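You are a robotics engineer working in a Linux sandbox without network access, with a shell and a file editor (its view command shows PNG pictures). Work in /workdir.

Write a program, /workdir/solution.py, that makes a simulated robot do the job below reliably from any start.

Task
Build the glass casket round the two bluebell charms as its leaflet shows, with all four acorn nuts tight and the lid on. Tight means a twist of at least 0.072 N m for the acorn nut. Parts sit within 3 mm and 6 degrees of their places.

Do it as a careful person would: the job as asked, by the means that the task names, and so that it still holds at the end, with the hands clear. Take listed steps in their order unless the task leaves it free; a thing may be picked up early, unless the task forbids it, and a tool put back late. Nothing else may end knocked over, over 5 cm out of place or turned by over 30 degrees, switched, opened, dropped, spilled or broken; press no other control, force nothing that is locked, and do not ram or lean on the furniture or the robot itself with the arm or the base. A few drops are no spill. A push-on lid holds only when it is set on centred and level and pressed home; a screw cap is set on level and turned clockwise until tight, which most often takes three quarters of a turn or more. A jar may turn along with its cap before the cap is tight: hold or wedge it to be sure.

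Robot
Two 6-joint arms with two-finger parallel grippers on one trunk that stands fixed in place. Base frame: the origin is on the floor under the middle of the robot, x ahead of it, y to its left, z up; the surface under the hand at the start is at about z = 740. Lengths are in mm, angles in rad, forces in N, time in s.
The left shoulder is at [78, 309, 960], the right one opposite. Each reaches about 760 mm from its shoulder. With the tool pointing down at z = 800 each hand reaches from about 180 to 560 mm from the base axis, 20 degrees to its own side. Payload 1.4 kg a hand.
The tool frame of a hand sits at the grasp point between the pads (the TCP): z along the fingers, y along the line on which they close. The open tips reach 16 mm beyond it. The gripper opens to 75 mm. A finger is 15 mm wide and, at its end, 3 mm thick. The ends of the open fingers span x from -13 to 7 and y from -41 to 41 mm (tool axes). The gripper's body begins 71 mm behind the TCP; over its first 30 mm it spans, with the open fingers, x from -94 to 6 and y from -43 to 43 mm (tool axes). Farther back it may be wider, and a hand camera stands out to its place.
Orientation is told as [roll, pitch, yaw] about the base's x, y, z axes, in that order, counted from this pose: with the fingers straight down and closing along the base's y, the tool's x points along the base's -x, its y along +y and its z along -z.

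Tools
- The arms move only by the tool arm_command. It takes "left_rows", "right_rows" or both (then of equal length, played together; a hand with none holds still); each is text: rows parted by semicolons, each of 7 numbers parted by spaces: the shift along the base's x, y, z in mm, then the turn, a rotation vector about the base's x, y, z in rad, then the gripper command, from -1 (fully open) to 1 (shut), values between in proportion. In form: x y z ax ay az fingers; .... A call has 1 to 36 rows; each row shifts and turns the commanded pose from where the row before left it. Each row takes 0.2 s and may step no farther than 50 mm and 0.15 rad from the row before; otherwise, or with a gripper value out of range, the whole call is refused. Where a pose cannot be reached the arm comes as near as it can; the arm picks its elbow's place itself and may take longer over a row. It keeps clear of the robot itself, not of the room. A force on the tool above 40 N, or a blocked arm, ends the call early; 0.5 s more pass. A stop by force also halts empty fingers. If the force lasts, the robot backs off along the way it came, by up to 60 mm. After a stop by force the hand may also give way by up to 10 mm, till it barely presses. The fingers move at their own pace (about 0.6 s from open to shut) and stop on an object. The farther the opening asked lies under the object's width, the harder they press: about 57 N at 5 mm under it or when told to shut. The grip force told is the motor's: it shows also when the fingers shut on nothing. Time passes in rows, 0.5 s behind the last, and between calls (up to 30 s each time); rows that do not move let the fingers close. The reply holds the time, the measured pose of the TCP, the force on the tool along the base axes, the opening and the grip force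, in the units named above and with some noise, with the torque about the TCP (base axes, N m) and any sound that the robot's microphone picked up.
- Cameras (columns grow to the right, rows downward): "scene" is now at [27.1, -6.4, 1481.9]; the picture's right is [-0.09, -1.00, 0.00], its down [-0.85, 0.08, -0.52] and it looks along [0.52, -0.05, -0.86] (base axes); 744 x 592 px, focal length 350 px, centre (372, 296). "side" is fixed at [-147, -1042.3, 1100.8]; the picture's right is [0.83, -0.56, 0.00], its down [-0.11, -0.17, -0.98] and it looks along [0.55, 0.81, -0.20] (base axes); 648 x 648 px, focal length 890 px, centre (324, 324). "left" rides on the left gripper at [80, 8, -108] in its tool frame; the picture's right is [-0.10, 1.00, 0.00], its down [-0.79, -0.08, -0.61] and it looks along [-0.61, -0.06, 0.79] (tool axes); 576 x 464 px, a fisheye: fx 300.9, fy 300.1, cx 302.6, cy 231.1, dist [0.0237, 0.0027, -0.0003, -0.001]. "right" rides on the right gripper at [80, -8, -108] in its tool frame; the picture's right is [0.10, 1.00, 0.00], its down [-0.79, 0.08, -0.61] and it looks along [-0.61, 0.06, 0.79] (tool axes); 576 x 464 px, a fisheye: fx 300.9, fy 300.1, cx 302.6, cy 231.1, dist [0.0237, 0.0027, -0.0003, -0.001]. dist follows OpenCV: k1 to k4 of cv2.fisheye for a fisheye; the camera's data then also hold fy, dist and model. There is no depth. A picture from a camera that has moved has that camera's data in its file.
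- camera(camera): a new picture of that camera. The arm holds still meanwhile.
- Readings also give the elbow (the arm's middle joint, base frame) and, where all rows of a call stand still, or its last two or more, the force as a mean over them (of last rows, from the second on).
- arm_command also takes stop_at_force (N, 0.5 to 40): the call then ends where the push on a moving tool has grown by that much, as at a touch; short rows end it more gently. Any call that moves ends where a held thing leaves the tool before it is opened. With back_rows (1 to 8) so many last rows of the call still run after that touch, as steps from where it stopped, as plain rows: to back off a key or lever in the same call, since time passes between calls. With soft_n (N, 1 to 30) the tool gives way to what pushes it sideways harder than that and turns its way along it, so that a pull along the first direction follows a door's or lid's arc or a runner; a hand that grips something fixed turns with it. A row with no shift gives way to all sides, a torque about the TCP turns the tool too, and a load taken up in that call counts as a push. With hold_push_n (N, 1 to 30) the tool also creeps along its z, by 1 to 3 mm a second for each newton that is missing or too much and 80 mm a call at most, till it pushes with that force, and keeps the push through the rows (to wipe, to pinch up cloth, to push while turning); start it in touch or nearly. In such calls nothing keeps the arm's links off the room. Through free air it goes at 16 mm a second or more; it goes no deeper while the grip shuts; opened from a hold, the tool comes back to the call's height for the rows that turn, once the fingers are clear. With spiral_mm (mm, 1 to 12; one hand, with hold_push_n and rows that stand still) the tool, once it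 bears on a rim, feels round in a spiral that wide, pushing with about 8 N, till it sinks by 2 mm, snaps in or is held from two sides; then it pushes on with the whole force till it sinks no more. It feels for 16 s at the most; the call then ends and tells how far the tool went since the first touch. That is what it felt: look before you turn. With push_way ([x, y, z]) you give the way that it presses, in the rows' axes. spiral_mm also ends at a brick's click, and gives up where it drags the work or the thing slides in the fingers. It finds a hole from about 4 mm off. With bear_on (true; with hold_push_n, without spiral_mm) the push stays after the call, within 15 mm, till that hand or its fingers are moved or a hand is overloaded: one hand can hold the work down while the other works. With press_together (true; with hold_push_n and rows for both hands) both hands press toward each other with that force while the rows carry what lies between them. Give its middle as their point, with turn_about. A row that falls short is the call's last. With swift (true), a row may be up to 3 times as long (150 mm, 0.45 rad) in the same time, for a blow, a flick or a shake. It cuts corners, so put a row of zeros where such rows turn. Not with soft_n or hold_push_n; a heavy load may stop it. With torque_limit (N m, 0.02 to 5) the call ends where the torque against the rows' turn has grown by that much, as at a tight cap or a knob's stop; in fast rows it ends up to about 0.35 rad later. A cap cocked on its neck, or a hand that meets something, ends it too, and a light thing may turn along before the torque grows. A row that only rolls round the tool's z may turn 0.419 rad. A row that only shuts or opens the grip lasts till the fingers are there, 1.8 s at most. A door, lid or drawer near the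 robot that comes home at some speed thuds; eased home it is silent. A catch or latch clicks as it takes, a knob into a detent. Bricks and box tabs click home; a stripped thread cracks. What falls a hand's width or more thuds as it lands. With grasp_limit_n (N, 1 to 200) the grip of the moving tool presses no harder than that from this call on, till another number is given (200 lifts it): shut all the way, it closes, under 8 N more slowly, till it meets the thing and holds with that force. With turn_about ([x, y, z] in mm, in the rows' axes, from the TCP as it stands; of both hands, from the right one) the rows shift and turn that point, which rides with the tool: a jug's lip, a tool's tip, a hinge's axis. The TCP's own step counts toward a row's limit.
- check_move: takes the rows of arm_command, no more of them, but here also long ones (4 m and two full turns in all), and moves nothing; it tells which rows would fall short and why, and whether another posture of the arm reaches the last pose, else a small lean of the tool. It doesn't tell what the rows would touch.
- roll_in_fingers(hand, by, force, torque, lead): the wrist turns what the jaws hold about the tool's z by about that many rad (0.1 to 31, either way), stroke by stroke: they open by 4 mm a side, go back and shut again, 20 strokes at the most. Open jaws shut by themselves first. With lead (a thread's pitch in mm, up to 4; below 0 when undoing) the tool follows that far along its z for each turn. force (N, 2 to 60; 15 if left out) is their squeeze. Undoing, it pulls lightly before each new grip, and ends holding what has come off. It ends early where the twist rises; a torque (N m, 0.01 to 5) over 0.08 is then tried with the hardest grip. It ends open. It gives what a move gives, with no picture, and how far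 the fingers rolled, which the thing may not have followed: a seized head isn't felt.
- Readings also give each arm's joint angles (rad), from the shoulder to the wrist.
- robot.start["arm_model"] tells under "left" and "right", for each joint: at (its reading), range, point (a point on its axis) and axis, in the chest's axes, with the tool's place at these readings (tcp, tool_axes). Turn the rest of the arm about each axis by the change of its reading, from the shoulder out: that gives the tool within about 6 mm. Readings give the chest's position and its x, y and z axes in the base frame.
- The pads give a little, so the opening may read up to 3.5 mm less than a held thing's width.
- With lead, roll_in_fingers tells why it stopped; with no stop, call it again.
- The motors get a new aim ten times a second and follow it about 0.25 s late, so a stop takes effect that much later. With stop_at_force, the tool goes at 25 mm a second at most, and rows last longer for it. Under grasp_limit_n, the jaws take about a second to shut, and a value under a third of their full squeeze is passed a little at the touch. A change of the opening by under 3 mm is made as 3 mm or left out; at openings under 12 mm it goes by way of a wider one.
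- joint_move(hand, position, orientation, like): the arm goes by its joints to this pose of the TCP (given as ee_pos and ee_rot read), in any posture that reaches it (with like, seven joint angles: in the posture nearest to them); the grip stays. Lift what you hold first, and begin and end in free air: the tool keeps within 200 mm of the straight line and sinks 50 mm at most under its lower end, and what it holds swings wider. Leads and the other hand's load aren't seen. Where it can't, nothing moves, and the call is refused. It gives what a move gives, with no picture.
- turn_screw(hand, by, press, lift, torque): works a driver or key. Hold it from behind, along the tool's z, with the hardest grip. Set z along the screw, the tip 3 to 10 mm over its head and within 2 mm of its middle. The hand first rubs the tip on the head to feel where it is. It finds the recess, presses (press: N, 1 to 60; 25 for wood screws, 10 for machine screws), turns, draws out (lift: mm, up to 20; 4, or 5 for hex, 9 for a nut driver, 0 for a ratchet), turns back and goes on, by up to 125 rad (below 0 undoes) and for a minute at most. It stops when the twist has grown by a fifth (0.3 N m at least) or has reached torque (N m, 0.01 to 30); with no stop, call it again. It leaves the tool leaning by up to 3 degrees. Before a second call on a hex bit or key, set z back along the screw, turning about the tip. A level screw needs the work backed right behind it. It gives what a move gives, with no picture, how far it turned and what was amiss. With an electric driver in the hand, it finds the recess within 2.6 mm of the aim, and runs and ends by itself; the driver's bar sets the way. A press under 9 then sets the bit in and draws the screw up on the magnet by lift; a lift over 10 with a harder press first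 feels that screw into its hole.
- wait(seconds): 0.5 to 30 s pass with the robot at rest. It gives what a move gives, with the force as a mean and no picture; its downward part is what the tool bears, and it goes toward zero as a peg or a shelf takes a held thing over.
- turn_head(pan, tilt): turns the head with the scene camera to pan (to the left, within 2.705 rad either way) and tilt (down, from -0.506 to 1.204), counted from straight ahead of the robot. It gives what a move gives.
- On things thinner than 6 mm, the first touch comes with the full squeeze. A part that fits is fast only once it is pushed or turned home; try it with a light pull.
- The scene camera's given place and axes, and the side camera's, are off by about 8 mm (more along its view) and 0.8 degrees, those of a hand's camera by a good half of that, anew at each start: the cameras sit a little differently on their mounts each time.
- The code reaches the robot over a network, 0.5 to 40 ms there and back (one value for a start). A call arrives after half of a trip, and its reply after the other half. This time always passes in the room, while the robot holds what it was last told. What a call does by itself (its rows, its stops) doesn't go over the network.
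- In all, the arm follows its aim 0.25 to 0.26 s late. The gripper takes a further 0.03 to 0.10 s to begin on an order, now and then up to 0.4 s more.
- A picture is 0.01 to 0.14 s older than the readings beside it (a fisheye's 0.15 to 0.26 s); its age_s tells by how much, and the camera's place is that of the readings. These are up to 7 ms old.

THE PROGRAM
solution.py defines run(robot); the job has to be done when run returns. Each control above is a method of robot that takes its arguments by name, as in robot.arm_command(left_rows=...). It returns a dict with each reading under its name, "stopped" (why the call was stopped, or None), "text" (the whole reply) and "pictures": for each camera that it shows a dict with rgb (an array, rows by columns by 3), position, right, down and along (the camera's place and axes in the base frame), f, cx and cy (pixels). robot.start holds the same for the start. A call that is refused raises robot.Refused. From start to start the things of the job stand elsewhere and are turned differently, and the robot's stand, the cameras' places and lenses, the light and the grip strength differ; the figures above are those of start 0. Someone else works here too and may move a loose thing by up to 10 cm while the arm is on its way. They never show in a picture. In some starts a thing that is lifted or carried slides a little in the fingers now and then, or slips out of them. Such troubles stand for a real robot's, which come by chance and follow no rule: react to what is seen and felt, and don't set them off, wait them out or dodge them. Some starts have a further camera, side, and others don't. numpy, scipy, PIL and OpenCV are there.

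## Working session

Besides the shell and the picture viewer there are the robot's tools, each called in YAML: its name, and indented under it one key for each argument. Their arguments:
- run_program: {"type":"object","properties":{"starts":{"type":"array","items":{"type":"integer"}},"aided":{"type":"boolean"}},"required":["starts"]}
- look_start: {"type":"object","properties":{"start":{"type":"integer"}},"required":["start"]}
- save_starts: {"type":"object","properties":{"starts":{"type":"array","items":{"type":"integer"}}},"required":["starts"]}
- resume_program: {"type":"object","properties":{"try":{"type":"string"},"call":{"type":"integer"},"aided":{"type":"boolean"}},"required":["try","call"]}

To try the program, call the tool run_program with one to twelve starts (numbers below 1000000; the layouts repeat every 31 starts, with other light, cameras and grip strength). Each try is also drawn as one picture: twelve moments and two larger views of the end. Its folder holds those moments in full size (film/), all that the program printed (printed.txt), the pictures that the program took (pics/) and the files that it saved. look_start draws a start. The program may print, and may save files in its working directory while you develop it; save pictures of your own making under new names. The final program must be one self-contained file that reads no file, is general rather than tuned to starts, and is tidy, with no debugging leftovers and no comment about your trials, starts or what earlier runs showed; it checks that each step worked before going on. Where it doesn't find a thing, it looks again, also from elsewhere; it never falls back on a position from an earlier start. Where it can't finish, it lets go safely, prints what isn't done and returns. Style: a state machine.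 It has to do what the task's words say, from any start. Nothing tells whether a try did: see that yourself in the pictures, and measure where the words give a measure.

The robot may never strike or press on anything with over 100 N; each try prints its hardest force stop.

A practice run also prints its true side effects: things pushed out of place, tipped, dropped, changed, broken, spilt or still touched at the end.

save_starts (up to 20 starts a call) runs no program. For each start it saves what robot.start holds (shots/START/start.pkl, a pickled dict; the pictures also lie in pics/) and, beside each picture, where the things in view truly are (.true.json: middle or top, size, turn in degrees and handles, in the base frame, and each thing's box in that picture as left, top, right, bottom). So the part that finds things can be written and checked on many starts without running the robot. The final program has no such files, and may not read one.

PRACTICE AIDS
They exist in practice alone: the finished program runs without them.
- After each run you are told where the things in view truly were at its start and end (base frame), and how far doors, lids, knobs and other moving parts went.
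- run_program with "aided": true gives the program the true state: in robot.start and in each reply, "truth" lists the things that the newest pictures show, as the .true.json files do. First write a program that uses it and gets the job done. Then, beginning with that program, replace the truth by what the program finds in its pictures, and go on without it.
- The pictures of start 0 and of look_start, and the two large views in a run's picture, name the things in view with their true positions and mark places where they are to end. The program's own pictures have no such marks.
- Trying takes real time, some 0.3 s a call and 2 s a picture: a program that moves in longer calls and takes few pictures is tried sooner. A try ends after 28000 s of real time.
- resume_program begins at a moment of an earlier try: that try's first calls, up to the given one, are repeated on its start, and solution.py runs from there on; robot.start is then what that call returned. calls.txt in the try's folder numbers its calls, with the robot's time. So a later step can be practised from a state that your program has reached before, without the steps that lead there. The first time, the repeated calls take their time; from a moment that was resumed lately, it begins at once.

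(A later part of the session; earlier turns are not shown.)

```bash
cd /workdir; cat src/k_builder.py
```

```text
# ---------------------------------------------------------------- the job

CUSHION_SEATS = [flat(0, 0, FLOOR, turn) for turn in HALVES]
SLOTS = {"long pane": [flat(0, y, FLOOR, 0) for y in (37, -37)], "short pane": [flat(x, 0, FLOOR, np.pi / 2) for x in (57, -57)]}
RIM_SEATS = [flat(0, 0, POST_TOP, turn) for turn in HALVES]
LID_SEATS = [flat(0, 0, POST_TOP - 2, turn) for turn in HALVES]
BAIL_TIP, PANE_FACE = 35.2, 35.5
FOOTPRINT = np.array(patch(65, 45, 4, 16))
SITE_MARKS = np.c_[np.vstack([STUDS, (0, 37), (0, -37), (57, 0), (-57, 0)]), np.zeros(8)]
# How far from its seat a part may be seen: mm across, mm up, degrees of tilt and of turn. A pane's seat is felt rather than seen.
BOUNDS = {"cushion": (1.8, 1.5, 2, 2.5), "charm": (2, 1.6, 3.5, 4), "long pane": (4, 8, 6, 6), "short pane": (4, 8, 6, 6),
          "rim": (6, 3, 2.5, 5), "lid": (2, 1.8, 2, 2.5)}
SETBACKS_IN_A_ROW, SETBACKS_IN_ALL, IDLE_STEPS = 10, 45, 130


class Builder(Fastener):
    """The states. Each does one piece of the job, checks it, and names the state that follows."""

    def __init__(self, robot):
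        super().__init__(robot)
        self.nuts, self.tight = {}, set()
        self.lost, self.interrupted = [], None
        self.usual_cost, self.bad_sites = np.inf, []
        self.progress = self.setbacks = self.recent_setbacks = self.idle_steps = self.comebacks = self.uncoverings = 0

    def step(self, state):
        self.attempt = None
        try:
            following = getattr(self, state)()
        except Exception as trouble:
            print("%s: %s" % (state, trouble))
            say(*[] if isinstance(trouble, Trouble) else [print(traceback.format_exc()[-900:])])
            self.note_setback(state, trouble)
            following = "recover"
        self.idle_steps += 1
        progress = sum(thing.seated for thing in self.scene.things) + len(self.tight)
        if progress > self.progress:
            self.progress, self.recent_setbacks, self.idle_steps = progress, 0, 0
        if following is None or state == "give_up":
            return None
        if self.recent_setbacks > SETBACKS_IN_A_ROW or self.setbacks > SETBACKS_IN_ALL or self.idle_steps > IDLE_STEPS:
            return "give_up"
        return "bring_back" if following in ("fit_charms", "fit_panes", "fit_nuts", "tighten_nuts") and self.astray() else following

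    def note_setback(self, state, trouble):
        self.setbacks, self.recent_setbacks = self.setbacks + 1, self.recent_setbacks + 1
        if isinstance(trouble, Lost) and trouble.thing not in self.lost:
            self.lost.append(trouble.thing)
        if isinstance(trouble, Astray):
            self.bad_sites.append(self.base.pose)
        if self.attempt is not None:
            thing, chosen = self.attempt
            thing.failures.append((chosen.arm, chosen.grip))
        if state != "recover":
            self.interrupted = state

    def unseated(self, *kinds):
        return [thing for thing in self.scene.all(*kinds) if not thing.seated]

    def survey(self):
        self.take_stock()
        self.calibrate_arms()
        return "find_parts"

    def find_parts(self):
        if self.missing():
            self.search_table((self.scene.all("nut board") + [self.base])[0].place)
        return "place_base"

    def site_cost(self, T):
        """What speaks against a pose of the casket: each stud needs an upright hand, and both arms must get at it."""
        points = apply(T, SITE_MARKS)[:, :2]
        studs = np.min([norm(points[:4] - shoulder(side)[:2], axis=1) for side in (1, -1)], axis=0)
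        if studs.max() > 490:
            return np.inf
        pane_arm, rim_arm = (self.nearest_arm(self.scene.one(kind).place) for kind in ("rack", "rim"))
        slots = norm(points[4:] - shoulder(pane_arm.side)[:2], axis=1)
        over = np.r_[studs - 415, (studs - 460) * 3, (slots - 450) * 0.6, (rim_arm.distance(T[:3, 3]) - 470) * 0.6, (290 - points[:4, 0]) * 1.5]
        edge = self.scene.inside(apply(T, np.c_[CORNERS * (65, 45), np.zeros(4)])).min()
        # The arms get in each other's way unless the casket stands across the robot's midline.
        ahead, aside, askew = T[0, 3], abs(T[1, 3]), wrap(heading(T) - np.pi / 2, np.pi) / DEG
        crossing = (aside / 25) ** 2 + (askew / 12) ** 2 + max(aside + 1.1 * (ahead - 370) - 100, 0) ** 2 / 10
        tried = sum(norm((T - bad)[:2, 3]) < 25 and abs(wrap(heading(T) - heading(bad), np.pi)) < 0.2 for bad in self.bad_sites)
        return (np.maximum(over, 0) ** 2).sum() / 150 + crossing + max(20 - edge, 0) / 2 + max(6 - edge, 0) ** 2 + 30 * tried

    def sites(self):
        """Poses for the casket with their costs, the best first. None is turned from its present pose by over a quarter."""
        now = heading(self.base.pose)
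        poses = [flat(x, y, TABLE, now + wrap(yaw - now, np.pi))
                 for x, y, yaw in itertools.product(range(280, 471, 10), range(-160, 161, 10), np.arange(12) * np.pi / 12)]
        return sorted(((T, self.site_cost(T)) for T in poses), key=lambda site: site[1])

    def choose_site(self):
        loose, rack = self.unseated("cushion", "lid", *SMALL), self.scene.one("rack")
        chosen, least = None, np.inf
        for T, cost in self.sites():
            if cost >= least:
                break
            points = apply(T, FOOTPRINT)
            room = self.scene.clearance(points, [self.base, *self.base.parts, *loose], table=False)
            if room > 4:
                cost += max(25 - room, 0) / 3 + max(60 - rack.distance(points).min(), 0) / 6
                cost += sum(4 for thing in loose if thing.distance(points).min() < 20)
                chosen, least = (T, cost) if cost < least else (chosen, least)
        if chosen is None:
            raise Trouble("no room to build the casket")
        say('site', show(chosen), least)
        return Thing("base", chosen)

    def place_base(self):
        self.site = self.site or self.choose_site()
        miss = between(self.base.pose, self.site.pose)
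        if norm(miss[:2]) < 10 and abs(wrap(miss[5], np.pi)) < 0.12:
            self.site, self.usual_cost = None, self.site_cost(self.base.pose)
            return "fit_cushion"
        points = apply(self.site.pose, FOOTPRINT)
        in_the_way = [thing for thing in self.unseated("cushion", "lid", *SMALL) if self.carrier(thing) is None and thing.distance(points).min() < 20]
        if in_the_way:
            self.put_aside(in_the_way[0])
            return "place_base"
        chosen = plan(self, self.base, [(self.site.pose @ pose(rz(turn)), 0) for turn in HALVES])
        if chosen is None:
            self.free(self.base)
            return "place_base"
        self.shift_to(self.base, chosen)
        self.look_again(chosen.arm, self.base)
        return "place_base"

    def astray(self):
        """Whether the casket has been moved to a much worse place, and is in a state to be carried or slid."""
        movable = not self.unseated("rim") or not any(part.kind in PANES for part in self.base.parts)
        return movable and self.comebacks < 4 and len(self.tight) < 4 and self.site_cost(self.base.pose) > self.usual_cost + 8

    def bring_back(self):
        self.comebacks += 1
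        if self.unseated("rim"):
            return "place_base"
        loose, now = self.unseated("lid", "nut"), self.site_cost(self.base.pose)
        sites = [(T, cost + min(self.slide_cost(self.base, T), self.slide_cost(self.base, T, loose) + 6))
                 for T, cost in self.sites()[:250] if cost < now - 3]
        chosen = plan(self, self.base, sites, casket_grips())
        if chosen is None:
            self.usual_cost = now
            return "fit_nuts"
        self.site = Thing("base", chosen.target)
        for thing in loose:
            if self.slide_cost(self.base, chosen.target, set(self.scene.things) - {thing}) == np.inf:
                self.put_aside(thing)
        self.site = None
        self.drag(self.base, chosen)
        self.usual_cost = max(self.usual_cost, self.site_cost(chosen.target))
        return "fit_nuts"

    def seat_of(self, chosen):
        return inv(self.base.pose) @ chosen.target

    def leave(self, arm, seat, opening):
        """Lets go of a part in the casket, and looks at it."""
        thing = arm.held
        self.base.parts[thing] = thing.seat = seat
        thing.doubtful = True
        release(arm, opening, 50)
        self.base.put(self.base.pose)
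        self.judge(arm, thing)

    def judge(self, arm, thing):
        """A part counts as seated if it is seen within its bounds, which widen a little with each miss."""
        thing.seated = False
        found = self.inspect(arm, thing)
        thing.doubtful = False
        miss, misses = between(thing.seat, found), min(thing.misses, 2)
        offsets = np.array([norm(miss[:2]), miss[2], norm(miss[3:5]) / DEG, abs(miss[5]) / DEG])
        thing.seated = (offsets < np.array(BOUNDS[thing.kind]) * (1 + 0.2 * misses)).all()
        if thing.kind == "charm":
            thing.seated &= abs(apply(found, (BAIL_TIP, 0, 0))[1]) < PANE_FACE + 0.5 + 0.3 * misses
        if not thing.seated or thing.kind in ("cushion", "charm"):
            self.base.parts[thing] = found
            self.base.put(self.base.pose)
        if not thing.seated:
            thing.misses += 1
            raise Trouble("the %s is not in its place" % thing.kind)

    def check_parts(self):
        """After a setback, looks at the parts in the casket that have not been seen to sit well since."""
        for thing in [part for part in self.base.parts if part.doubtful]:
            arm = self.nearest_arm(thing.place)
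            arm.grip = -1.0
            arm.travel(arm.viewpoint(thing.middle, 0.65, distance=70))
            self.judge(arm, thing)
        return "fit_cushion"

    def fit_cushion(self):
        for cushion in self.unseated("cushion"):
            chosen = self.plan_for(cushion, CUSHION_SEATS)
            seat, arm = self.seat_of(chosen), self.fetch(cushion, chosen)
            self.line_up(arm, seat, 3.5, 0.6)
            self.leave(arm, seat, 66)
        return "fit_charms"

    def charm_seats(self):
        """The free recesses. Both bails point the same way across the casket, and keep clear of the panes."""
        cushion, seats = self.base.parts[self.scene.one("cushion")], []
        for x, y, _ in apply(cushion, [(RECESS, 0, 0), (-RECESS, 0, 0)]):
            seats += [flat(x, np.clip(-0.7 * way, y - 0.45, y + 0.45), FLOOR + RECESS_FLOOR, way * np.pi / 2)
                      for way in (1, -1) if way * cushion[1, 3] < 0.6]
        for taken in (self.base.parts[charm] for charm in self.scene.all("charm") if charm.seated):
            seats = [seat for seat in seats if seat[0, 3] * taken[0, 3] < 0 < seat[1, 0] * taken[1, 0]]
        return seats

    def fit_charms(self):
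        charms = self.unseated("charm")
        if not charms:
            return "fit_panes"
        charm = min(charms, key=lambda charm: (norm((charm.place - self.base.place)[:2]) > 60, pick_cost(self, charm)))
        chosen = self.plan_for(charm, self.charm_seats())
        seat, arm = self.seat_of(chosen), self.fetch(charm, chosen)
        self.line_up(arm, seat, 3.8, 0.6)
        self.leave(arm, seat, 40)
        return "fit_charms"

    def free_slots(self, kind):
        taken = [self.base.parts[pane][:3, 3] for pane in self.scene.all(kind) if pane.seated]
        return [slot for slot in SLOTS[kind] if all(norm(slot[:3, 3] - place) > 5 for place in taken)]

    def faces_bails(self, slot):
        return any(slot[1, 3] * seat[1, 0] > 30 for part, seat in self.base.parts.items() if part.kind == "charm")

    def fit_panes(self):
        """The pane next to the bails goes in first, before anything can jolt a charm into its way."""
        rack, panes = self.scene.one("rack"), self.unseated(*SLOTS)
        if not panes:
            return "return_rack"
        plans = [(plan(self, pane, [(self.base.pose @ slot @ pose(rz(turn)), 0) for turn in HALVES], end_cost=seating_cost), pane, slot)
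                 for pane in [pane for pane in panes if pane in self.base.parts] or panes for slot in self.free_slots(pane.kind)]
        chosen, pane, _ = min(plans, key=lambda entry: np.inf if entry[0] is None else entry[0].cost - 15 * self.faces_bails(entry[2]))
        if chosen is None or chosen.cost > 30 and pane in rack.parts:
            sliding = self.plan_rack() if pane in rack.parts else None
            if sliding is not None or chosen is None:
                self.drag(rack, sliding)
                return "fit_panes"
        seat, arm = self.seat_of(chosen), self.fetch(pane, chosen)
        self.insert(arm, seat, POST_TOP - FLOOR, 0.5)
        self.leave(arm, seat, 12)
        return "fit_panes"

    def return_rack(self):
        if self.rack_home is None:
            return "gather_nuts"
        away = between(self.rack_home, self.scene.one("rack").pose)
        chosen = self.plan_rack_home() if norm(away[:2]) > 38 or abs(away[5]) > 22 * DEG else None
        if chosen is None:
            return "gather_nuts"
        self.drag(self.scene.one("rack"), chosen)
        return "return_rack"

    def gather_nuts(self):
        """Brings far nuts near while the rim is still there to rake with."""
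        for nut in self.unseated("nut") if self.unseated("rim") else ():
            if pick_cost(self, nut) > 12:
                if not nut.studied:
                    self.study(nut)
                chosen = self.uprighting(nut, self.arms) or plan(self, nut, self.resting_poses(nut))
                if chosen is None or chosen.cost > 40 + 30 * self.recent_setbacks:
                    self.free(nut)
                else:
                    self.shift_to(nut, chosen)
                    self.study(nut)
                return "gather_nuts"
        return "fit_rim"

    def fit_rim(self):
        for rim in self.unseated("rim"):
            chosen = self.plan_for(rim, RIM_SEATS)
            seat, arm = self.seat_of(chosen), self.fetch(rim, chosen)
            self.insert(arm, seat, STUD_TOP - POST_TOP, 0.6)
            self.leave(arm, seat, 24)
        return "fit_nuts"

    def fit_nuts(self):
        for k, nut in self.nuts.items():
            if nut not in self.tight:
                self.run_down(nut, STUDS[k])
        free = [k for k in range(4) if k not in self.nuts]
        if not free:
            return "tighten_nuts"
        k, nut = min(itertools.product(free, self.unseated("nut")),
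                     key=lambda pair: self.stud_arm(STUDS[pair[0]]).distance(pair[1].middle))
        arm = self.fetch(nut, self.plan_nut(nut, STUDS[k]))
        nut.turned, nut.tried = 0.0, []
        try:
            self.start_nut(arm, STUDS[k])
        except Lost:
            # A nut that has left the fingers right over its stud may have stayed there. The next grip will tell.
            if arm.held is not None or norm((arm.pose[:3, 3] - self.stud_place(STUDS[k]))[:2]) > 6:
                raise
        self.nuts[k], nut.seated, self.base.parts[nut] = nut, True, flat(*STUDS[k], NUT_SEAT, 0)
        self.base.put(self.base.pose)
        return "fit_nuts"

    def tighten_nuts(self):
        for k in (0, 2, 1, 3):
            if self.nuts[k] not in self.tight:
                self.tighten(self.nuts[k], STUDS[k])
                self.tight.add(self.nuts[k])
        return "fit_lid"

    def fit_lid(self):
        for lid in self.unseated("lid"):
            chosen = self.plan_for(lid, LID_SEATS)
            seat, arm = self.seat_of(chosen), self.fetch(lid, chosen)
            self.insert(arm, seat, 6, 0.6, 22)
            self.leave(arm, seat, 34)
        return "finish"

    def finish(self):
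        for arm in self.arms:
            arm.grip = -1.0
            arm.park()
        return None

    def clear_hands(self):
        for arm in self.arms:
            if arm.busy or arm.room(arm.pose) < 10:
                if arm.held is None and arm.gap > 3:
                    arm.open_to(max(arm.gap, 26))
                arm.rise(40)
            arm.busy = False
        for arm in self.arms:
            if arm.held is not None:
                arm.returns += 1
                if arm.returns < 3:
                    self.put_back(arm)
                else:
                    self.lost.append(arm.held)
                    self.let_go(arm)

    def forget(self, thing):
        """Takes a charm or nut out of the scene, to be sought anew."""
        self.scene.things.remove(thing)
        self.forgotten.append(thing)
        self.base.parts.pop(thing, None)
        self.nuts = {k: nut for k, nut in self.nuts.items() if nut is not thing}

    def find_pane(self, pane):
        """Looks whether a pane has dropped into one of the casket's slots or back into its groove."""
        rack = self.scene.one("rack")
        for holder, seats in ((self.base, SLOTS[pane.kind]), (rack, [rack.parts.get(pane, pane.groove)])):
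            holder.parts.pop(pane, None)
            for seat in seats:
                if all(norm((seat - other)[:3, 3]) > 5 for other in holder.parts.values()):
                    T = holder.pose @ seat
                    view = self.look_at(T[:3, 3] + 25 * UP, wrap(heading(T) + np.pi / 2 - self.nearest_arm(T[:3, 3]).azimuth(T[:3, 3]), np.pi), 70)
                    sight(self, view, holder)
                    fit = best(refine([view], pane.shape, holder.pose @ seat @ shift(x), (6, 0.5, 0.5, 0.05, 0.005, 0.005), axes=T[:3, :3])
                               for x in (range(-18, 19, 6) if holder is rack else [0]))
                    say('   pane', holder.kind, fit.score, dif(T, fit.pose))
                    if fit.score > 0.4:
                        holder.parts[pane] = inv(holder.pose) @ fit.pose
                        return holder.put(holder.pose)
        raise Lost(pane, "is not found")

    def recover(self):
        """Gets the hands free and clear, and finds again what was lost."""
        self.clear_hands()
        near = self.base.place
        while self.lost:
            thing = self.lost[-1]
            if thing.kind in SMALL and thing in self.scene.things:
                self.forget(thing)
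                near = thing.middle
            elif thing.kind in PANES:
                self.find_pane(thing)
            elif thing.kind in LARGE:
                self.base.parts.pop(thing, None)
                self.find_again(thing)
                self.doubt_around(thing.place)
            self.lost.pop()
        if self.interrupted != "survey" and self.missing():
            if self.vain_searches > 2 * self.uncoverings:
                self.uncoverings, near = self.uncoverings + 1, self.scene.one("lid").place
                self.uncover(self.scene.one("lid"))
            self.search_table(near, self.interrupted != "find_parts")
        if self.interrupted == "fit_panes" and any(map(self.faces_bails, self.free_slots("long pane"))):
            for charm in self.scene.all("charm"):
                charm.doubtful, charm.misses = charm.seated or charm.doubtful, 2
        return self.interrupted if self.interrupted in ("survey", "find_parts", "place_base", "finish") else "check_parts"

    def give_up(self):
        lacking = [thing.kind for thing in self.unseated("cushion", "charm", *SLOTS, "rim", "nut", "lid")] + self.missing()
        print("Not done. Not in place: %s. Nuts tight: %d of 4." % (", ".join(lacking) or "nothing", len(self.tight)))
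        for _ in range(4):
            with contextlib.suppress(Trouble):
                self.clear_hands()
                return self.finish()


def run(robot):
    builder, state = Builder(robot), "survey"
    while state is not None:
        state = builder.step(state)
```

```bash
cd /workdir; cat src/j_nuts.py
```

```text
# ---------------------------------------------------------------- the acorn nuts

NUT_SEAT, THREAD, LEAD = POST_TOP + RIM_THICK, 4.4, 0.7
NUT_GRIPS = upright_nut_grips([0])
RIM_BARS = [(x, y) for x in (-25, 0, 25) for y in (-37.5, 37.5)] + [(x, y) for x in (-57.5, 57.5) for y in (-8, 8)]
SPINNING_GRIP, TIGHTENING_GRIP, TIGHT = 11, 40, 0.105
FREE_TURNS = 5.7


def stood_up(grip, spots):
    """Poses in which a lying nut, held with this grip, can be let go to stand: upright, or so nearly that it rights itself."""
    for lean in np.arange(0, 21, 5) * DEG:
        T = pose(ry(lean * np.sign(grip.pose[0, 2])), (0, 0, 6.2 * np.sin(lean)))
        if apply(T @ grip.pose, BULK_POINTS)[:, 2].min() > 9:
            for (spot, cost), yaw in itertools.product(spots, np.arange(18) * np.pi / 9):
                yield flat(*spot, TABLE, yaw) @ T, cost + 20 * lean


class Fastener(Gatherer):
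    """Stands the nuts up, starts them on their studs, runs them down and tightens them."""

    def stud_place(self, stud):
        return apply(self.base.pose, (*stud, NUT_SEAT))

    def stud_arm(self, stud):
        arm = self.nearest_arm(self.stud_place(stud))
        if not self.stroke_range(arm, stud):
            raise Astray("a stud is out of reach")
        return arm

    def on_stud(self, stud, yaw, height=0.0):
        """Pose of a hand that holds a nut that high over the rim."""
        return flat(*self.stud_place(stud) + height * UP, yaw) @ NUT_GRIPS[0].pose

    def stroke_range(self, arm, stud):
        """The hand's yaws, in clockwise order, through the longest stroke that it can make round a stud."""
        yaws = arm.azimuth(self.stud_place(stud)) + np.arange(120, -121, -7.5) * DEG
        fine = [min(arm.spare(self.on_stud(stud, yaw, z)) for z in (-5, 27)) > 10
                and self.scene.clearance(placed(arm.side, self.on_stud(stud, yaw), BULK_POINTS), [arm.held]) > 1 for yaw in yaws]
        runs = [[yaw for yaw, _ in run] for good, run in itertools.groupby(zip(yaws, fine), lambda entry: entry[1]) if good]
        return max((run for run in runs if len(run) > 5), key=len, default=[])

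    def uprighting(self, nut, arms):
        """A plan that stands a lying nut where one of the arms can take it from straight above."""
        ways = [(0, arm, grip) for arm in arms for grip in NUT_GRIPS[::2]]
        spots = [(T[:2, 3], cost + onward_cost(ways, T)) for T, cost in self.spots(nut, 12, arms)]
        return plan(self, nut, lambda grip: stood_up(grip, spots), UPRIGHTING_GRIPS)

    def laying_ready(self, nut):
        """A plan that lays a lying nut down so that it can be stood up next."""
        choices = [grip for grip in UPRIGHTING_GRIPS if -0.55 < grip.tilt < 0 or grip.tilt > 0.75]
        poses = self.resting_poses(nut, [(0, arm, grip) for arm in self.arms for grip in choices])[:120]
        return plan(self, nut, [(T, cost + pick_cost(self, Thing("nut", T), [nut], choices)) for T, cost in poses])

    def plan_staging(self, nut, arm, haste):
        """A plan that brings a nut a step nearer to standing ready for an arm. Roundabout ones count against it by `haste`."""
        planners = [lambda: self.uprighting(nut, [arm]), lambda: self.uprighting(nut, self.arms), lambda: self.laying_ready(nut),
                    lambda: plan(self, nut, self.resting_poses(nut, arms=[arm])), lambda: plan(self, nut, self.resting_poses(nut))]
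        chosen, least = None, np.inf
        for rank, planner in enumerate(planners[3 * stands(nut):]):
            option = planner() if least > 18 + haste * rank else None
            if option is not None and option.cost + haste * rank < least:
                chosen, least = option, option.cost + haste * rank
        return chosen

    def plan_nut(self, nut, stud):
        """A plan that takes a nut upright to a stud, after standing it up and bringing it near as needed."""
        arm = self.stud_arm(stud)
        start = self.on_stud(stud, self.stroke_range(arm, stud)[1])
        for k in range(7):
            if not nut.studied:
                self.study(nut)
            if stands(nut):
                chosen = plan(self, nut, lambda grip: [(start @ inv(grip.pose), 0)], NUT_GRIPS, [arm])
                if chosen is not None and chosen.cost < 25 + 5 * k:
                    return chosen
            staging = self.plan_staging(nut, arm, 10 + 8 * k)
            if staging is None:
                self.free(nut)
            else:
                self.shift_to(nut, staging)
        raise Trouble("a nut does not come to stand within reach")

    def turn(self, arm, stud, yaws, height, **options):
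        return arm.send([forward(arm.side, arm.motors(self.on_stud(stud, yaw, height))) for yaw in yaws], **options)

    def twist_felt(self, arm):
        return self.reply[arm.name + "_wrist_torque"][2]

    def height_over(self, arm, stud):
        """Looks how high the held nut is over its seat on a stud."""
        arm.send([], hold=1)
        view = arm.look()
        register(view, self.base, lifted=True)
        return (view.pose @ inv(arm.mount) @ arm.hold)[2, 3] - self.stud_place(stud)[2]

    def holds_fast(self, arm, stud):
        """Pulls lightly at the held nut. It counts as loose only if it is twice seen to draw away from the casket."""
        low = arm.pose
        with contextlib.suppress(Lost):
            start = self.height_over(arm, stud)
            for pull in (13 + arm.push, 9):
                arm.nudge((0, 0, pull), pace=4, hold=1)
                drawn = self.height_over(arm, stud) - start
                say('   pulled', drawn, dif(low, arm.pose), arm.push)
                if drawn < max(0.7 * (arm.pose - low)[2, 3], 4.2):
                    break
            else:
                return False
        press_down(arm, low, 0, beyond=1)
        return True

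    def ease_on(self, arm, goal):
        """Lowers the held nut onto its stud. Off the middle, it would jerk the casket and turn the charms in their recesses.

        The joints' friction sets a descending hand aside, so the descent is tried in the air until it ends over the stud.
        """
        for attempt in range(6):
            arm.nudge((0, 0, goal[2, 3] + THREAD + 1.5 - arm.pose[2, 3] + arm.push), pace=6, hold=1)
            miss = (goal - arm.pose)[:2, 3]
            say('   ease', dif(goal, arm.pose))
            if norm(miss) < 0.55 + 0.1 * attempt or attempt == 5:
                break
            arm.nudge((*0.8 * miss, 14), hold=0)
        arm.nudge((*0.4 * miss, -5.5), hold=1)
        say('   eased', dif(goal, arm.pose))
        return THREAD + press_down(arm, shift(z=THREAD) @ goal, 0, beyond=3, follow=False)

    def start_nut(self, arm, stud):
        """Sets the held nut on its stud and gives it the first stroke. Lets go only once it has caught the thread."""
        nut, yaws = arm.held, self.stroke_range(arm, stud)[1:]
        for _ in range(3):
            seat = inv(self.base.pose) @ self.on_stud(stud, yaws[0]) @ arm.hold
            seat[:3, 3] = (*stud, NUT_SEAT)
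            goal = self.line_up(arm, seat, THREAD + 12, 0.8)
            height = self.ease_on(arm, goal)
            say('   on stud', height, dif(goal, arm.pose))
            axis = shift(*self.stud_place(stud))
            stroke = [axis @ flat(0, 0, height - 7, yaw - yaws[0]) @ inv(axis) @ goal for yaw in yaws]
            arm.send([forward(arm.side, arm.motors(T)) for T in stroke])
            say('   started')
            if self.holds_fast(arm, stud):
                nut.turned, arm.held = yaws[0] - yaws[-1], None
                return self.lift_off(arm, stud, yaws[-1])
            arm.rise(12, 6)
        raise Trouble("a nut does not go on its stud")

    def lift_off(self, arm, stud, yaw):
        arm.grip = 1 - NUT_GRIPS[0].opening / 37.5
        self.turn(arm, stud, [yaw], 1, hold=3)
        self.turn(arm, stud, [yaw], 27, hold=0)

    def hover(self, arm, stud, yaw):
        """Brings the open hand just above a stud and looks. Tells how far the casket has been shifted and turned."""
        arm.grip = 1 - NUT_GRIPS[0].opening / 37.5
        arm.travel(self.on_stud(stud, yaw, 27))
        arm.regain_aim()
        return self.find_casket(arm)

    def find_casket(self, arm):
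        before, view, self.base.anchor = self.base.pose, arm.look(), None
        if not sight(self, view, self.base, 12, 0.25) and not sight(self, view, self.base, within=110, turn=0.8):
            raise Lost(self.base)
        step = between(before, self.base.pose)
        return norm(step[:2]), abs(step[5])

    def regrip(self, arm, nut, stud, yaw, force):
        """From just above a nut on its stud, comes down and shuts the hand on it. Gives the hand's height."""
        height = max(THREAD - LEAD * nut.turned / (2 * np.pi), 0) * 0.5 + 2.8
        arm.glide(self.on_stud(stud, yaw, height + 2), hold=1)
        arm.settle(self.on_stud(stud, yaw, height), (1.5, 1.5, 1.2), 1.0 * DEG, 3)
        arm.relax()
        if not 9 < arm.shut(force) < 16:
            self.lift_off(arm, stud, yaw)
            raise Lost(nut, "is not on its stud")
        return height

    def run_down(self, nut, stud):
        """Spins a started nut most of the way down with a light grip, unless the casket begins to turn along."""
        arm = self.stud_arm(stud)
        yaws = self.stroke_range(arm, stud)
        while nut.drags < 2 and nut.turned + yaws[0] - yaws[-1] < 2 * np.pi * FREE_TURNS:
            shifted, turned = self.hover(arm, stud, yaws[0])
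            if shifted > 12:
                raise Trouble("the casket has been moved")
            if turned > 3 * DEG:
                nut.drags += 1
            else:
                self.turn(arm, stud, yaws, self.regrip(arm, nut, stud, yaws[0], SPINNING_GRIP) - 7)
                say('   stroke', self.twist_felt(arm), arm.gap, arm.force)
                nut.turned += yaws[0] - yaws[-1]
                self.lift_off(arm, stud, yaws[-1])
            yaws = self.stroke_range(arm, stud) or yaws

    def plan_steadying(self, arm, stud, shunned):
        """A short stroke, and a pose in which the other hand's shut fingers bear on the rim well away from it. With their cost."""
        helper, yaws, poses = self.other(arm), self.stroke_range(arm, stud), []
        strokes = [yaws[i:i + 9] for i in range(0, max(len(yaws) - 8, 1), 2)] if yaws else []
        swept = [cKDTree(np.vstack([limb(arm.side, self.on_stud(stud, yaw, z)) for yaw in stroke[::4] for z in (2, 27)]))
                 for stroke in strokes]
        for (x, y), yaw, lean in itertools.product(RIM_BARS * bool(yaws), np.arange(24) * np.pi / 12, np.arange(-50, 51, 10) * DEG):
            T = hand_pose((0, 0, 0), heading(self.base.pose) + yaw, 0, lean)
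            tips = apply(T, [(1, side, 16.5) for side in (-2.5, 2.5)])
            T[:3, 3] = self.stud_place((x, y)) - tips[tips[:, 2].argmin()]
            if norm(stud - (x, y)) > 90 and T[:2, 2] @ unit((self.stud_place(stud) - T[:3, 3])[:2]) > 0.3:
                askew = abs(np.cos(yaw) if abs(y) > 30 else np.sin(yaw))
                cost = reach_cost(helper, T) + 5 * askew + max(120 - norm(stud - (x, y)), 0) / 4
                poses.append((cost + 15 * shunned.count((arm, (x, y))), (x, y), T))
        chosen = (np.inf, None, None, None)
        for cost, bar, T in sorted(poses, key=lambda entry: entry[0]):
            if cost >= chosen[0]:
                break
            points = np.vstack([limb(helper.side, shift(z=z) @ T) for z in (0, 40)])
            apart = [tree.query(points)[0].min() for tree in swept]
            cost += max(110 - max(apart), 0) / 3 + room_cost(helper, T, 0, self.scene.one("rim"))
            if max(apart) > 33 and cost < chosen[0]:
                chosen = (cost, strokes[np.argmax(apart)], bar, inv(self.base.pose) @ T)
        return chosen

    def plan_tightening(self, nut, stud):
        """Which arm turns, through which yaws, and where the other one bears on the casket. What failed before is shunned."""
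        cost, yaws, bar, bearing, arm = min(((*self.plan_steadying(arm, stud, nut.tried), arm) for arm in self.arms), key=lambda way: way[0])
        if cost == np.inf:
            raise Astray("no way to steady the casket")
        say('   steady', arm.name[0], stud, bar, round(cost))
        return arm, yaws, bar, bearing

    def steady(self, helper, bearing):
        """Sets the shut fingers on the rim and bears down."""
        helper.grip = 1.0
        helper.travel(above(helper, self.base.pose @ bearing, 40))
        sight(self, helper.look(), self.base, 12, 0.25)
        helper.settle(shift(z=10) @ self.base.pose @ bearing, (1.5, 1.5, 3), 1.5 * DEG, 4)
        self.base.anchor = None
        miss = press_down(helper, self.base.pose @ bearing, 3, beyond=4)
        say('   helper', miss, dif(self.base.pose @ bearing, helper.pose), helper.force)
        if abs(miss) > 3.5:
            raise Trouble("the %s hand misses the rim" % helper.name)

    def tighten(self, nut, stud):
        """Turns a nut in small steps until it is felt to be tight, while the other hand holds the casket down."""
        arm, yaws, bar, bearing = self.plan_tightening(nut, stud)
        helper, (shifted, turned) = self.other(arm), self.hover(arm, stud, yaws[0])
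        if shifted > 12 or turned > 6 * DEG:
            raise Trouble("the casket has been moved")
        nut.tried.append((arm, bar))
        arm.busy = helper.busy = True
        self.steady(helper, bearing)
        drag, start = [], self.base.pose
        for yaw in yaws:
            self.turn(arm, stud, [yaw], 27)
            drag.append(self.twist_felt(arm))
        say('   drag', np.round(drag, 3))
        tight = TIGHT + max(np.median(drag[1:]), 0.025)
        for _ in range(50):
            self.turn(arm, stud, yaws[::-1], 27)
            self.find_casket(arm)
            slip = between(start, self.base.pose)
            if norm(slip[:2]) > 12 or abs(slip[5]) > 8 * DEG:
                raise Trouble("the casket slips from under the %s hand" % helper.name)
            height, felt = self.regrip(arm, nut, stud, yaws[0], TIGHTENING_GRIP), []
            for yaw in yaws:
                self.turn(arm, stud, [yaw], height - 5)
                felt.append(self.twist_felt(arm))
                if len(felt) > 2 and min(felt[-2:]) > tight:
                    break
            say('   felt', felt, arm.gap)
            self.lift_off(arm, stud, yaw)
            if min(felt[-2:]) > tight:
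                helper.rise(40)
                arm.busy = helper.busy = False
                return
        raise Trouble("a nut does not get tight")
```

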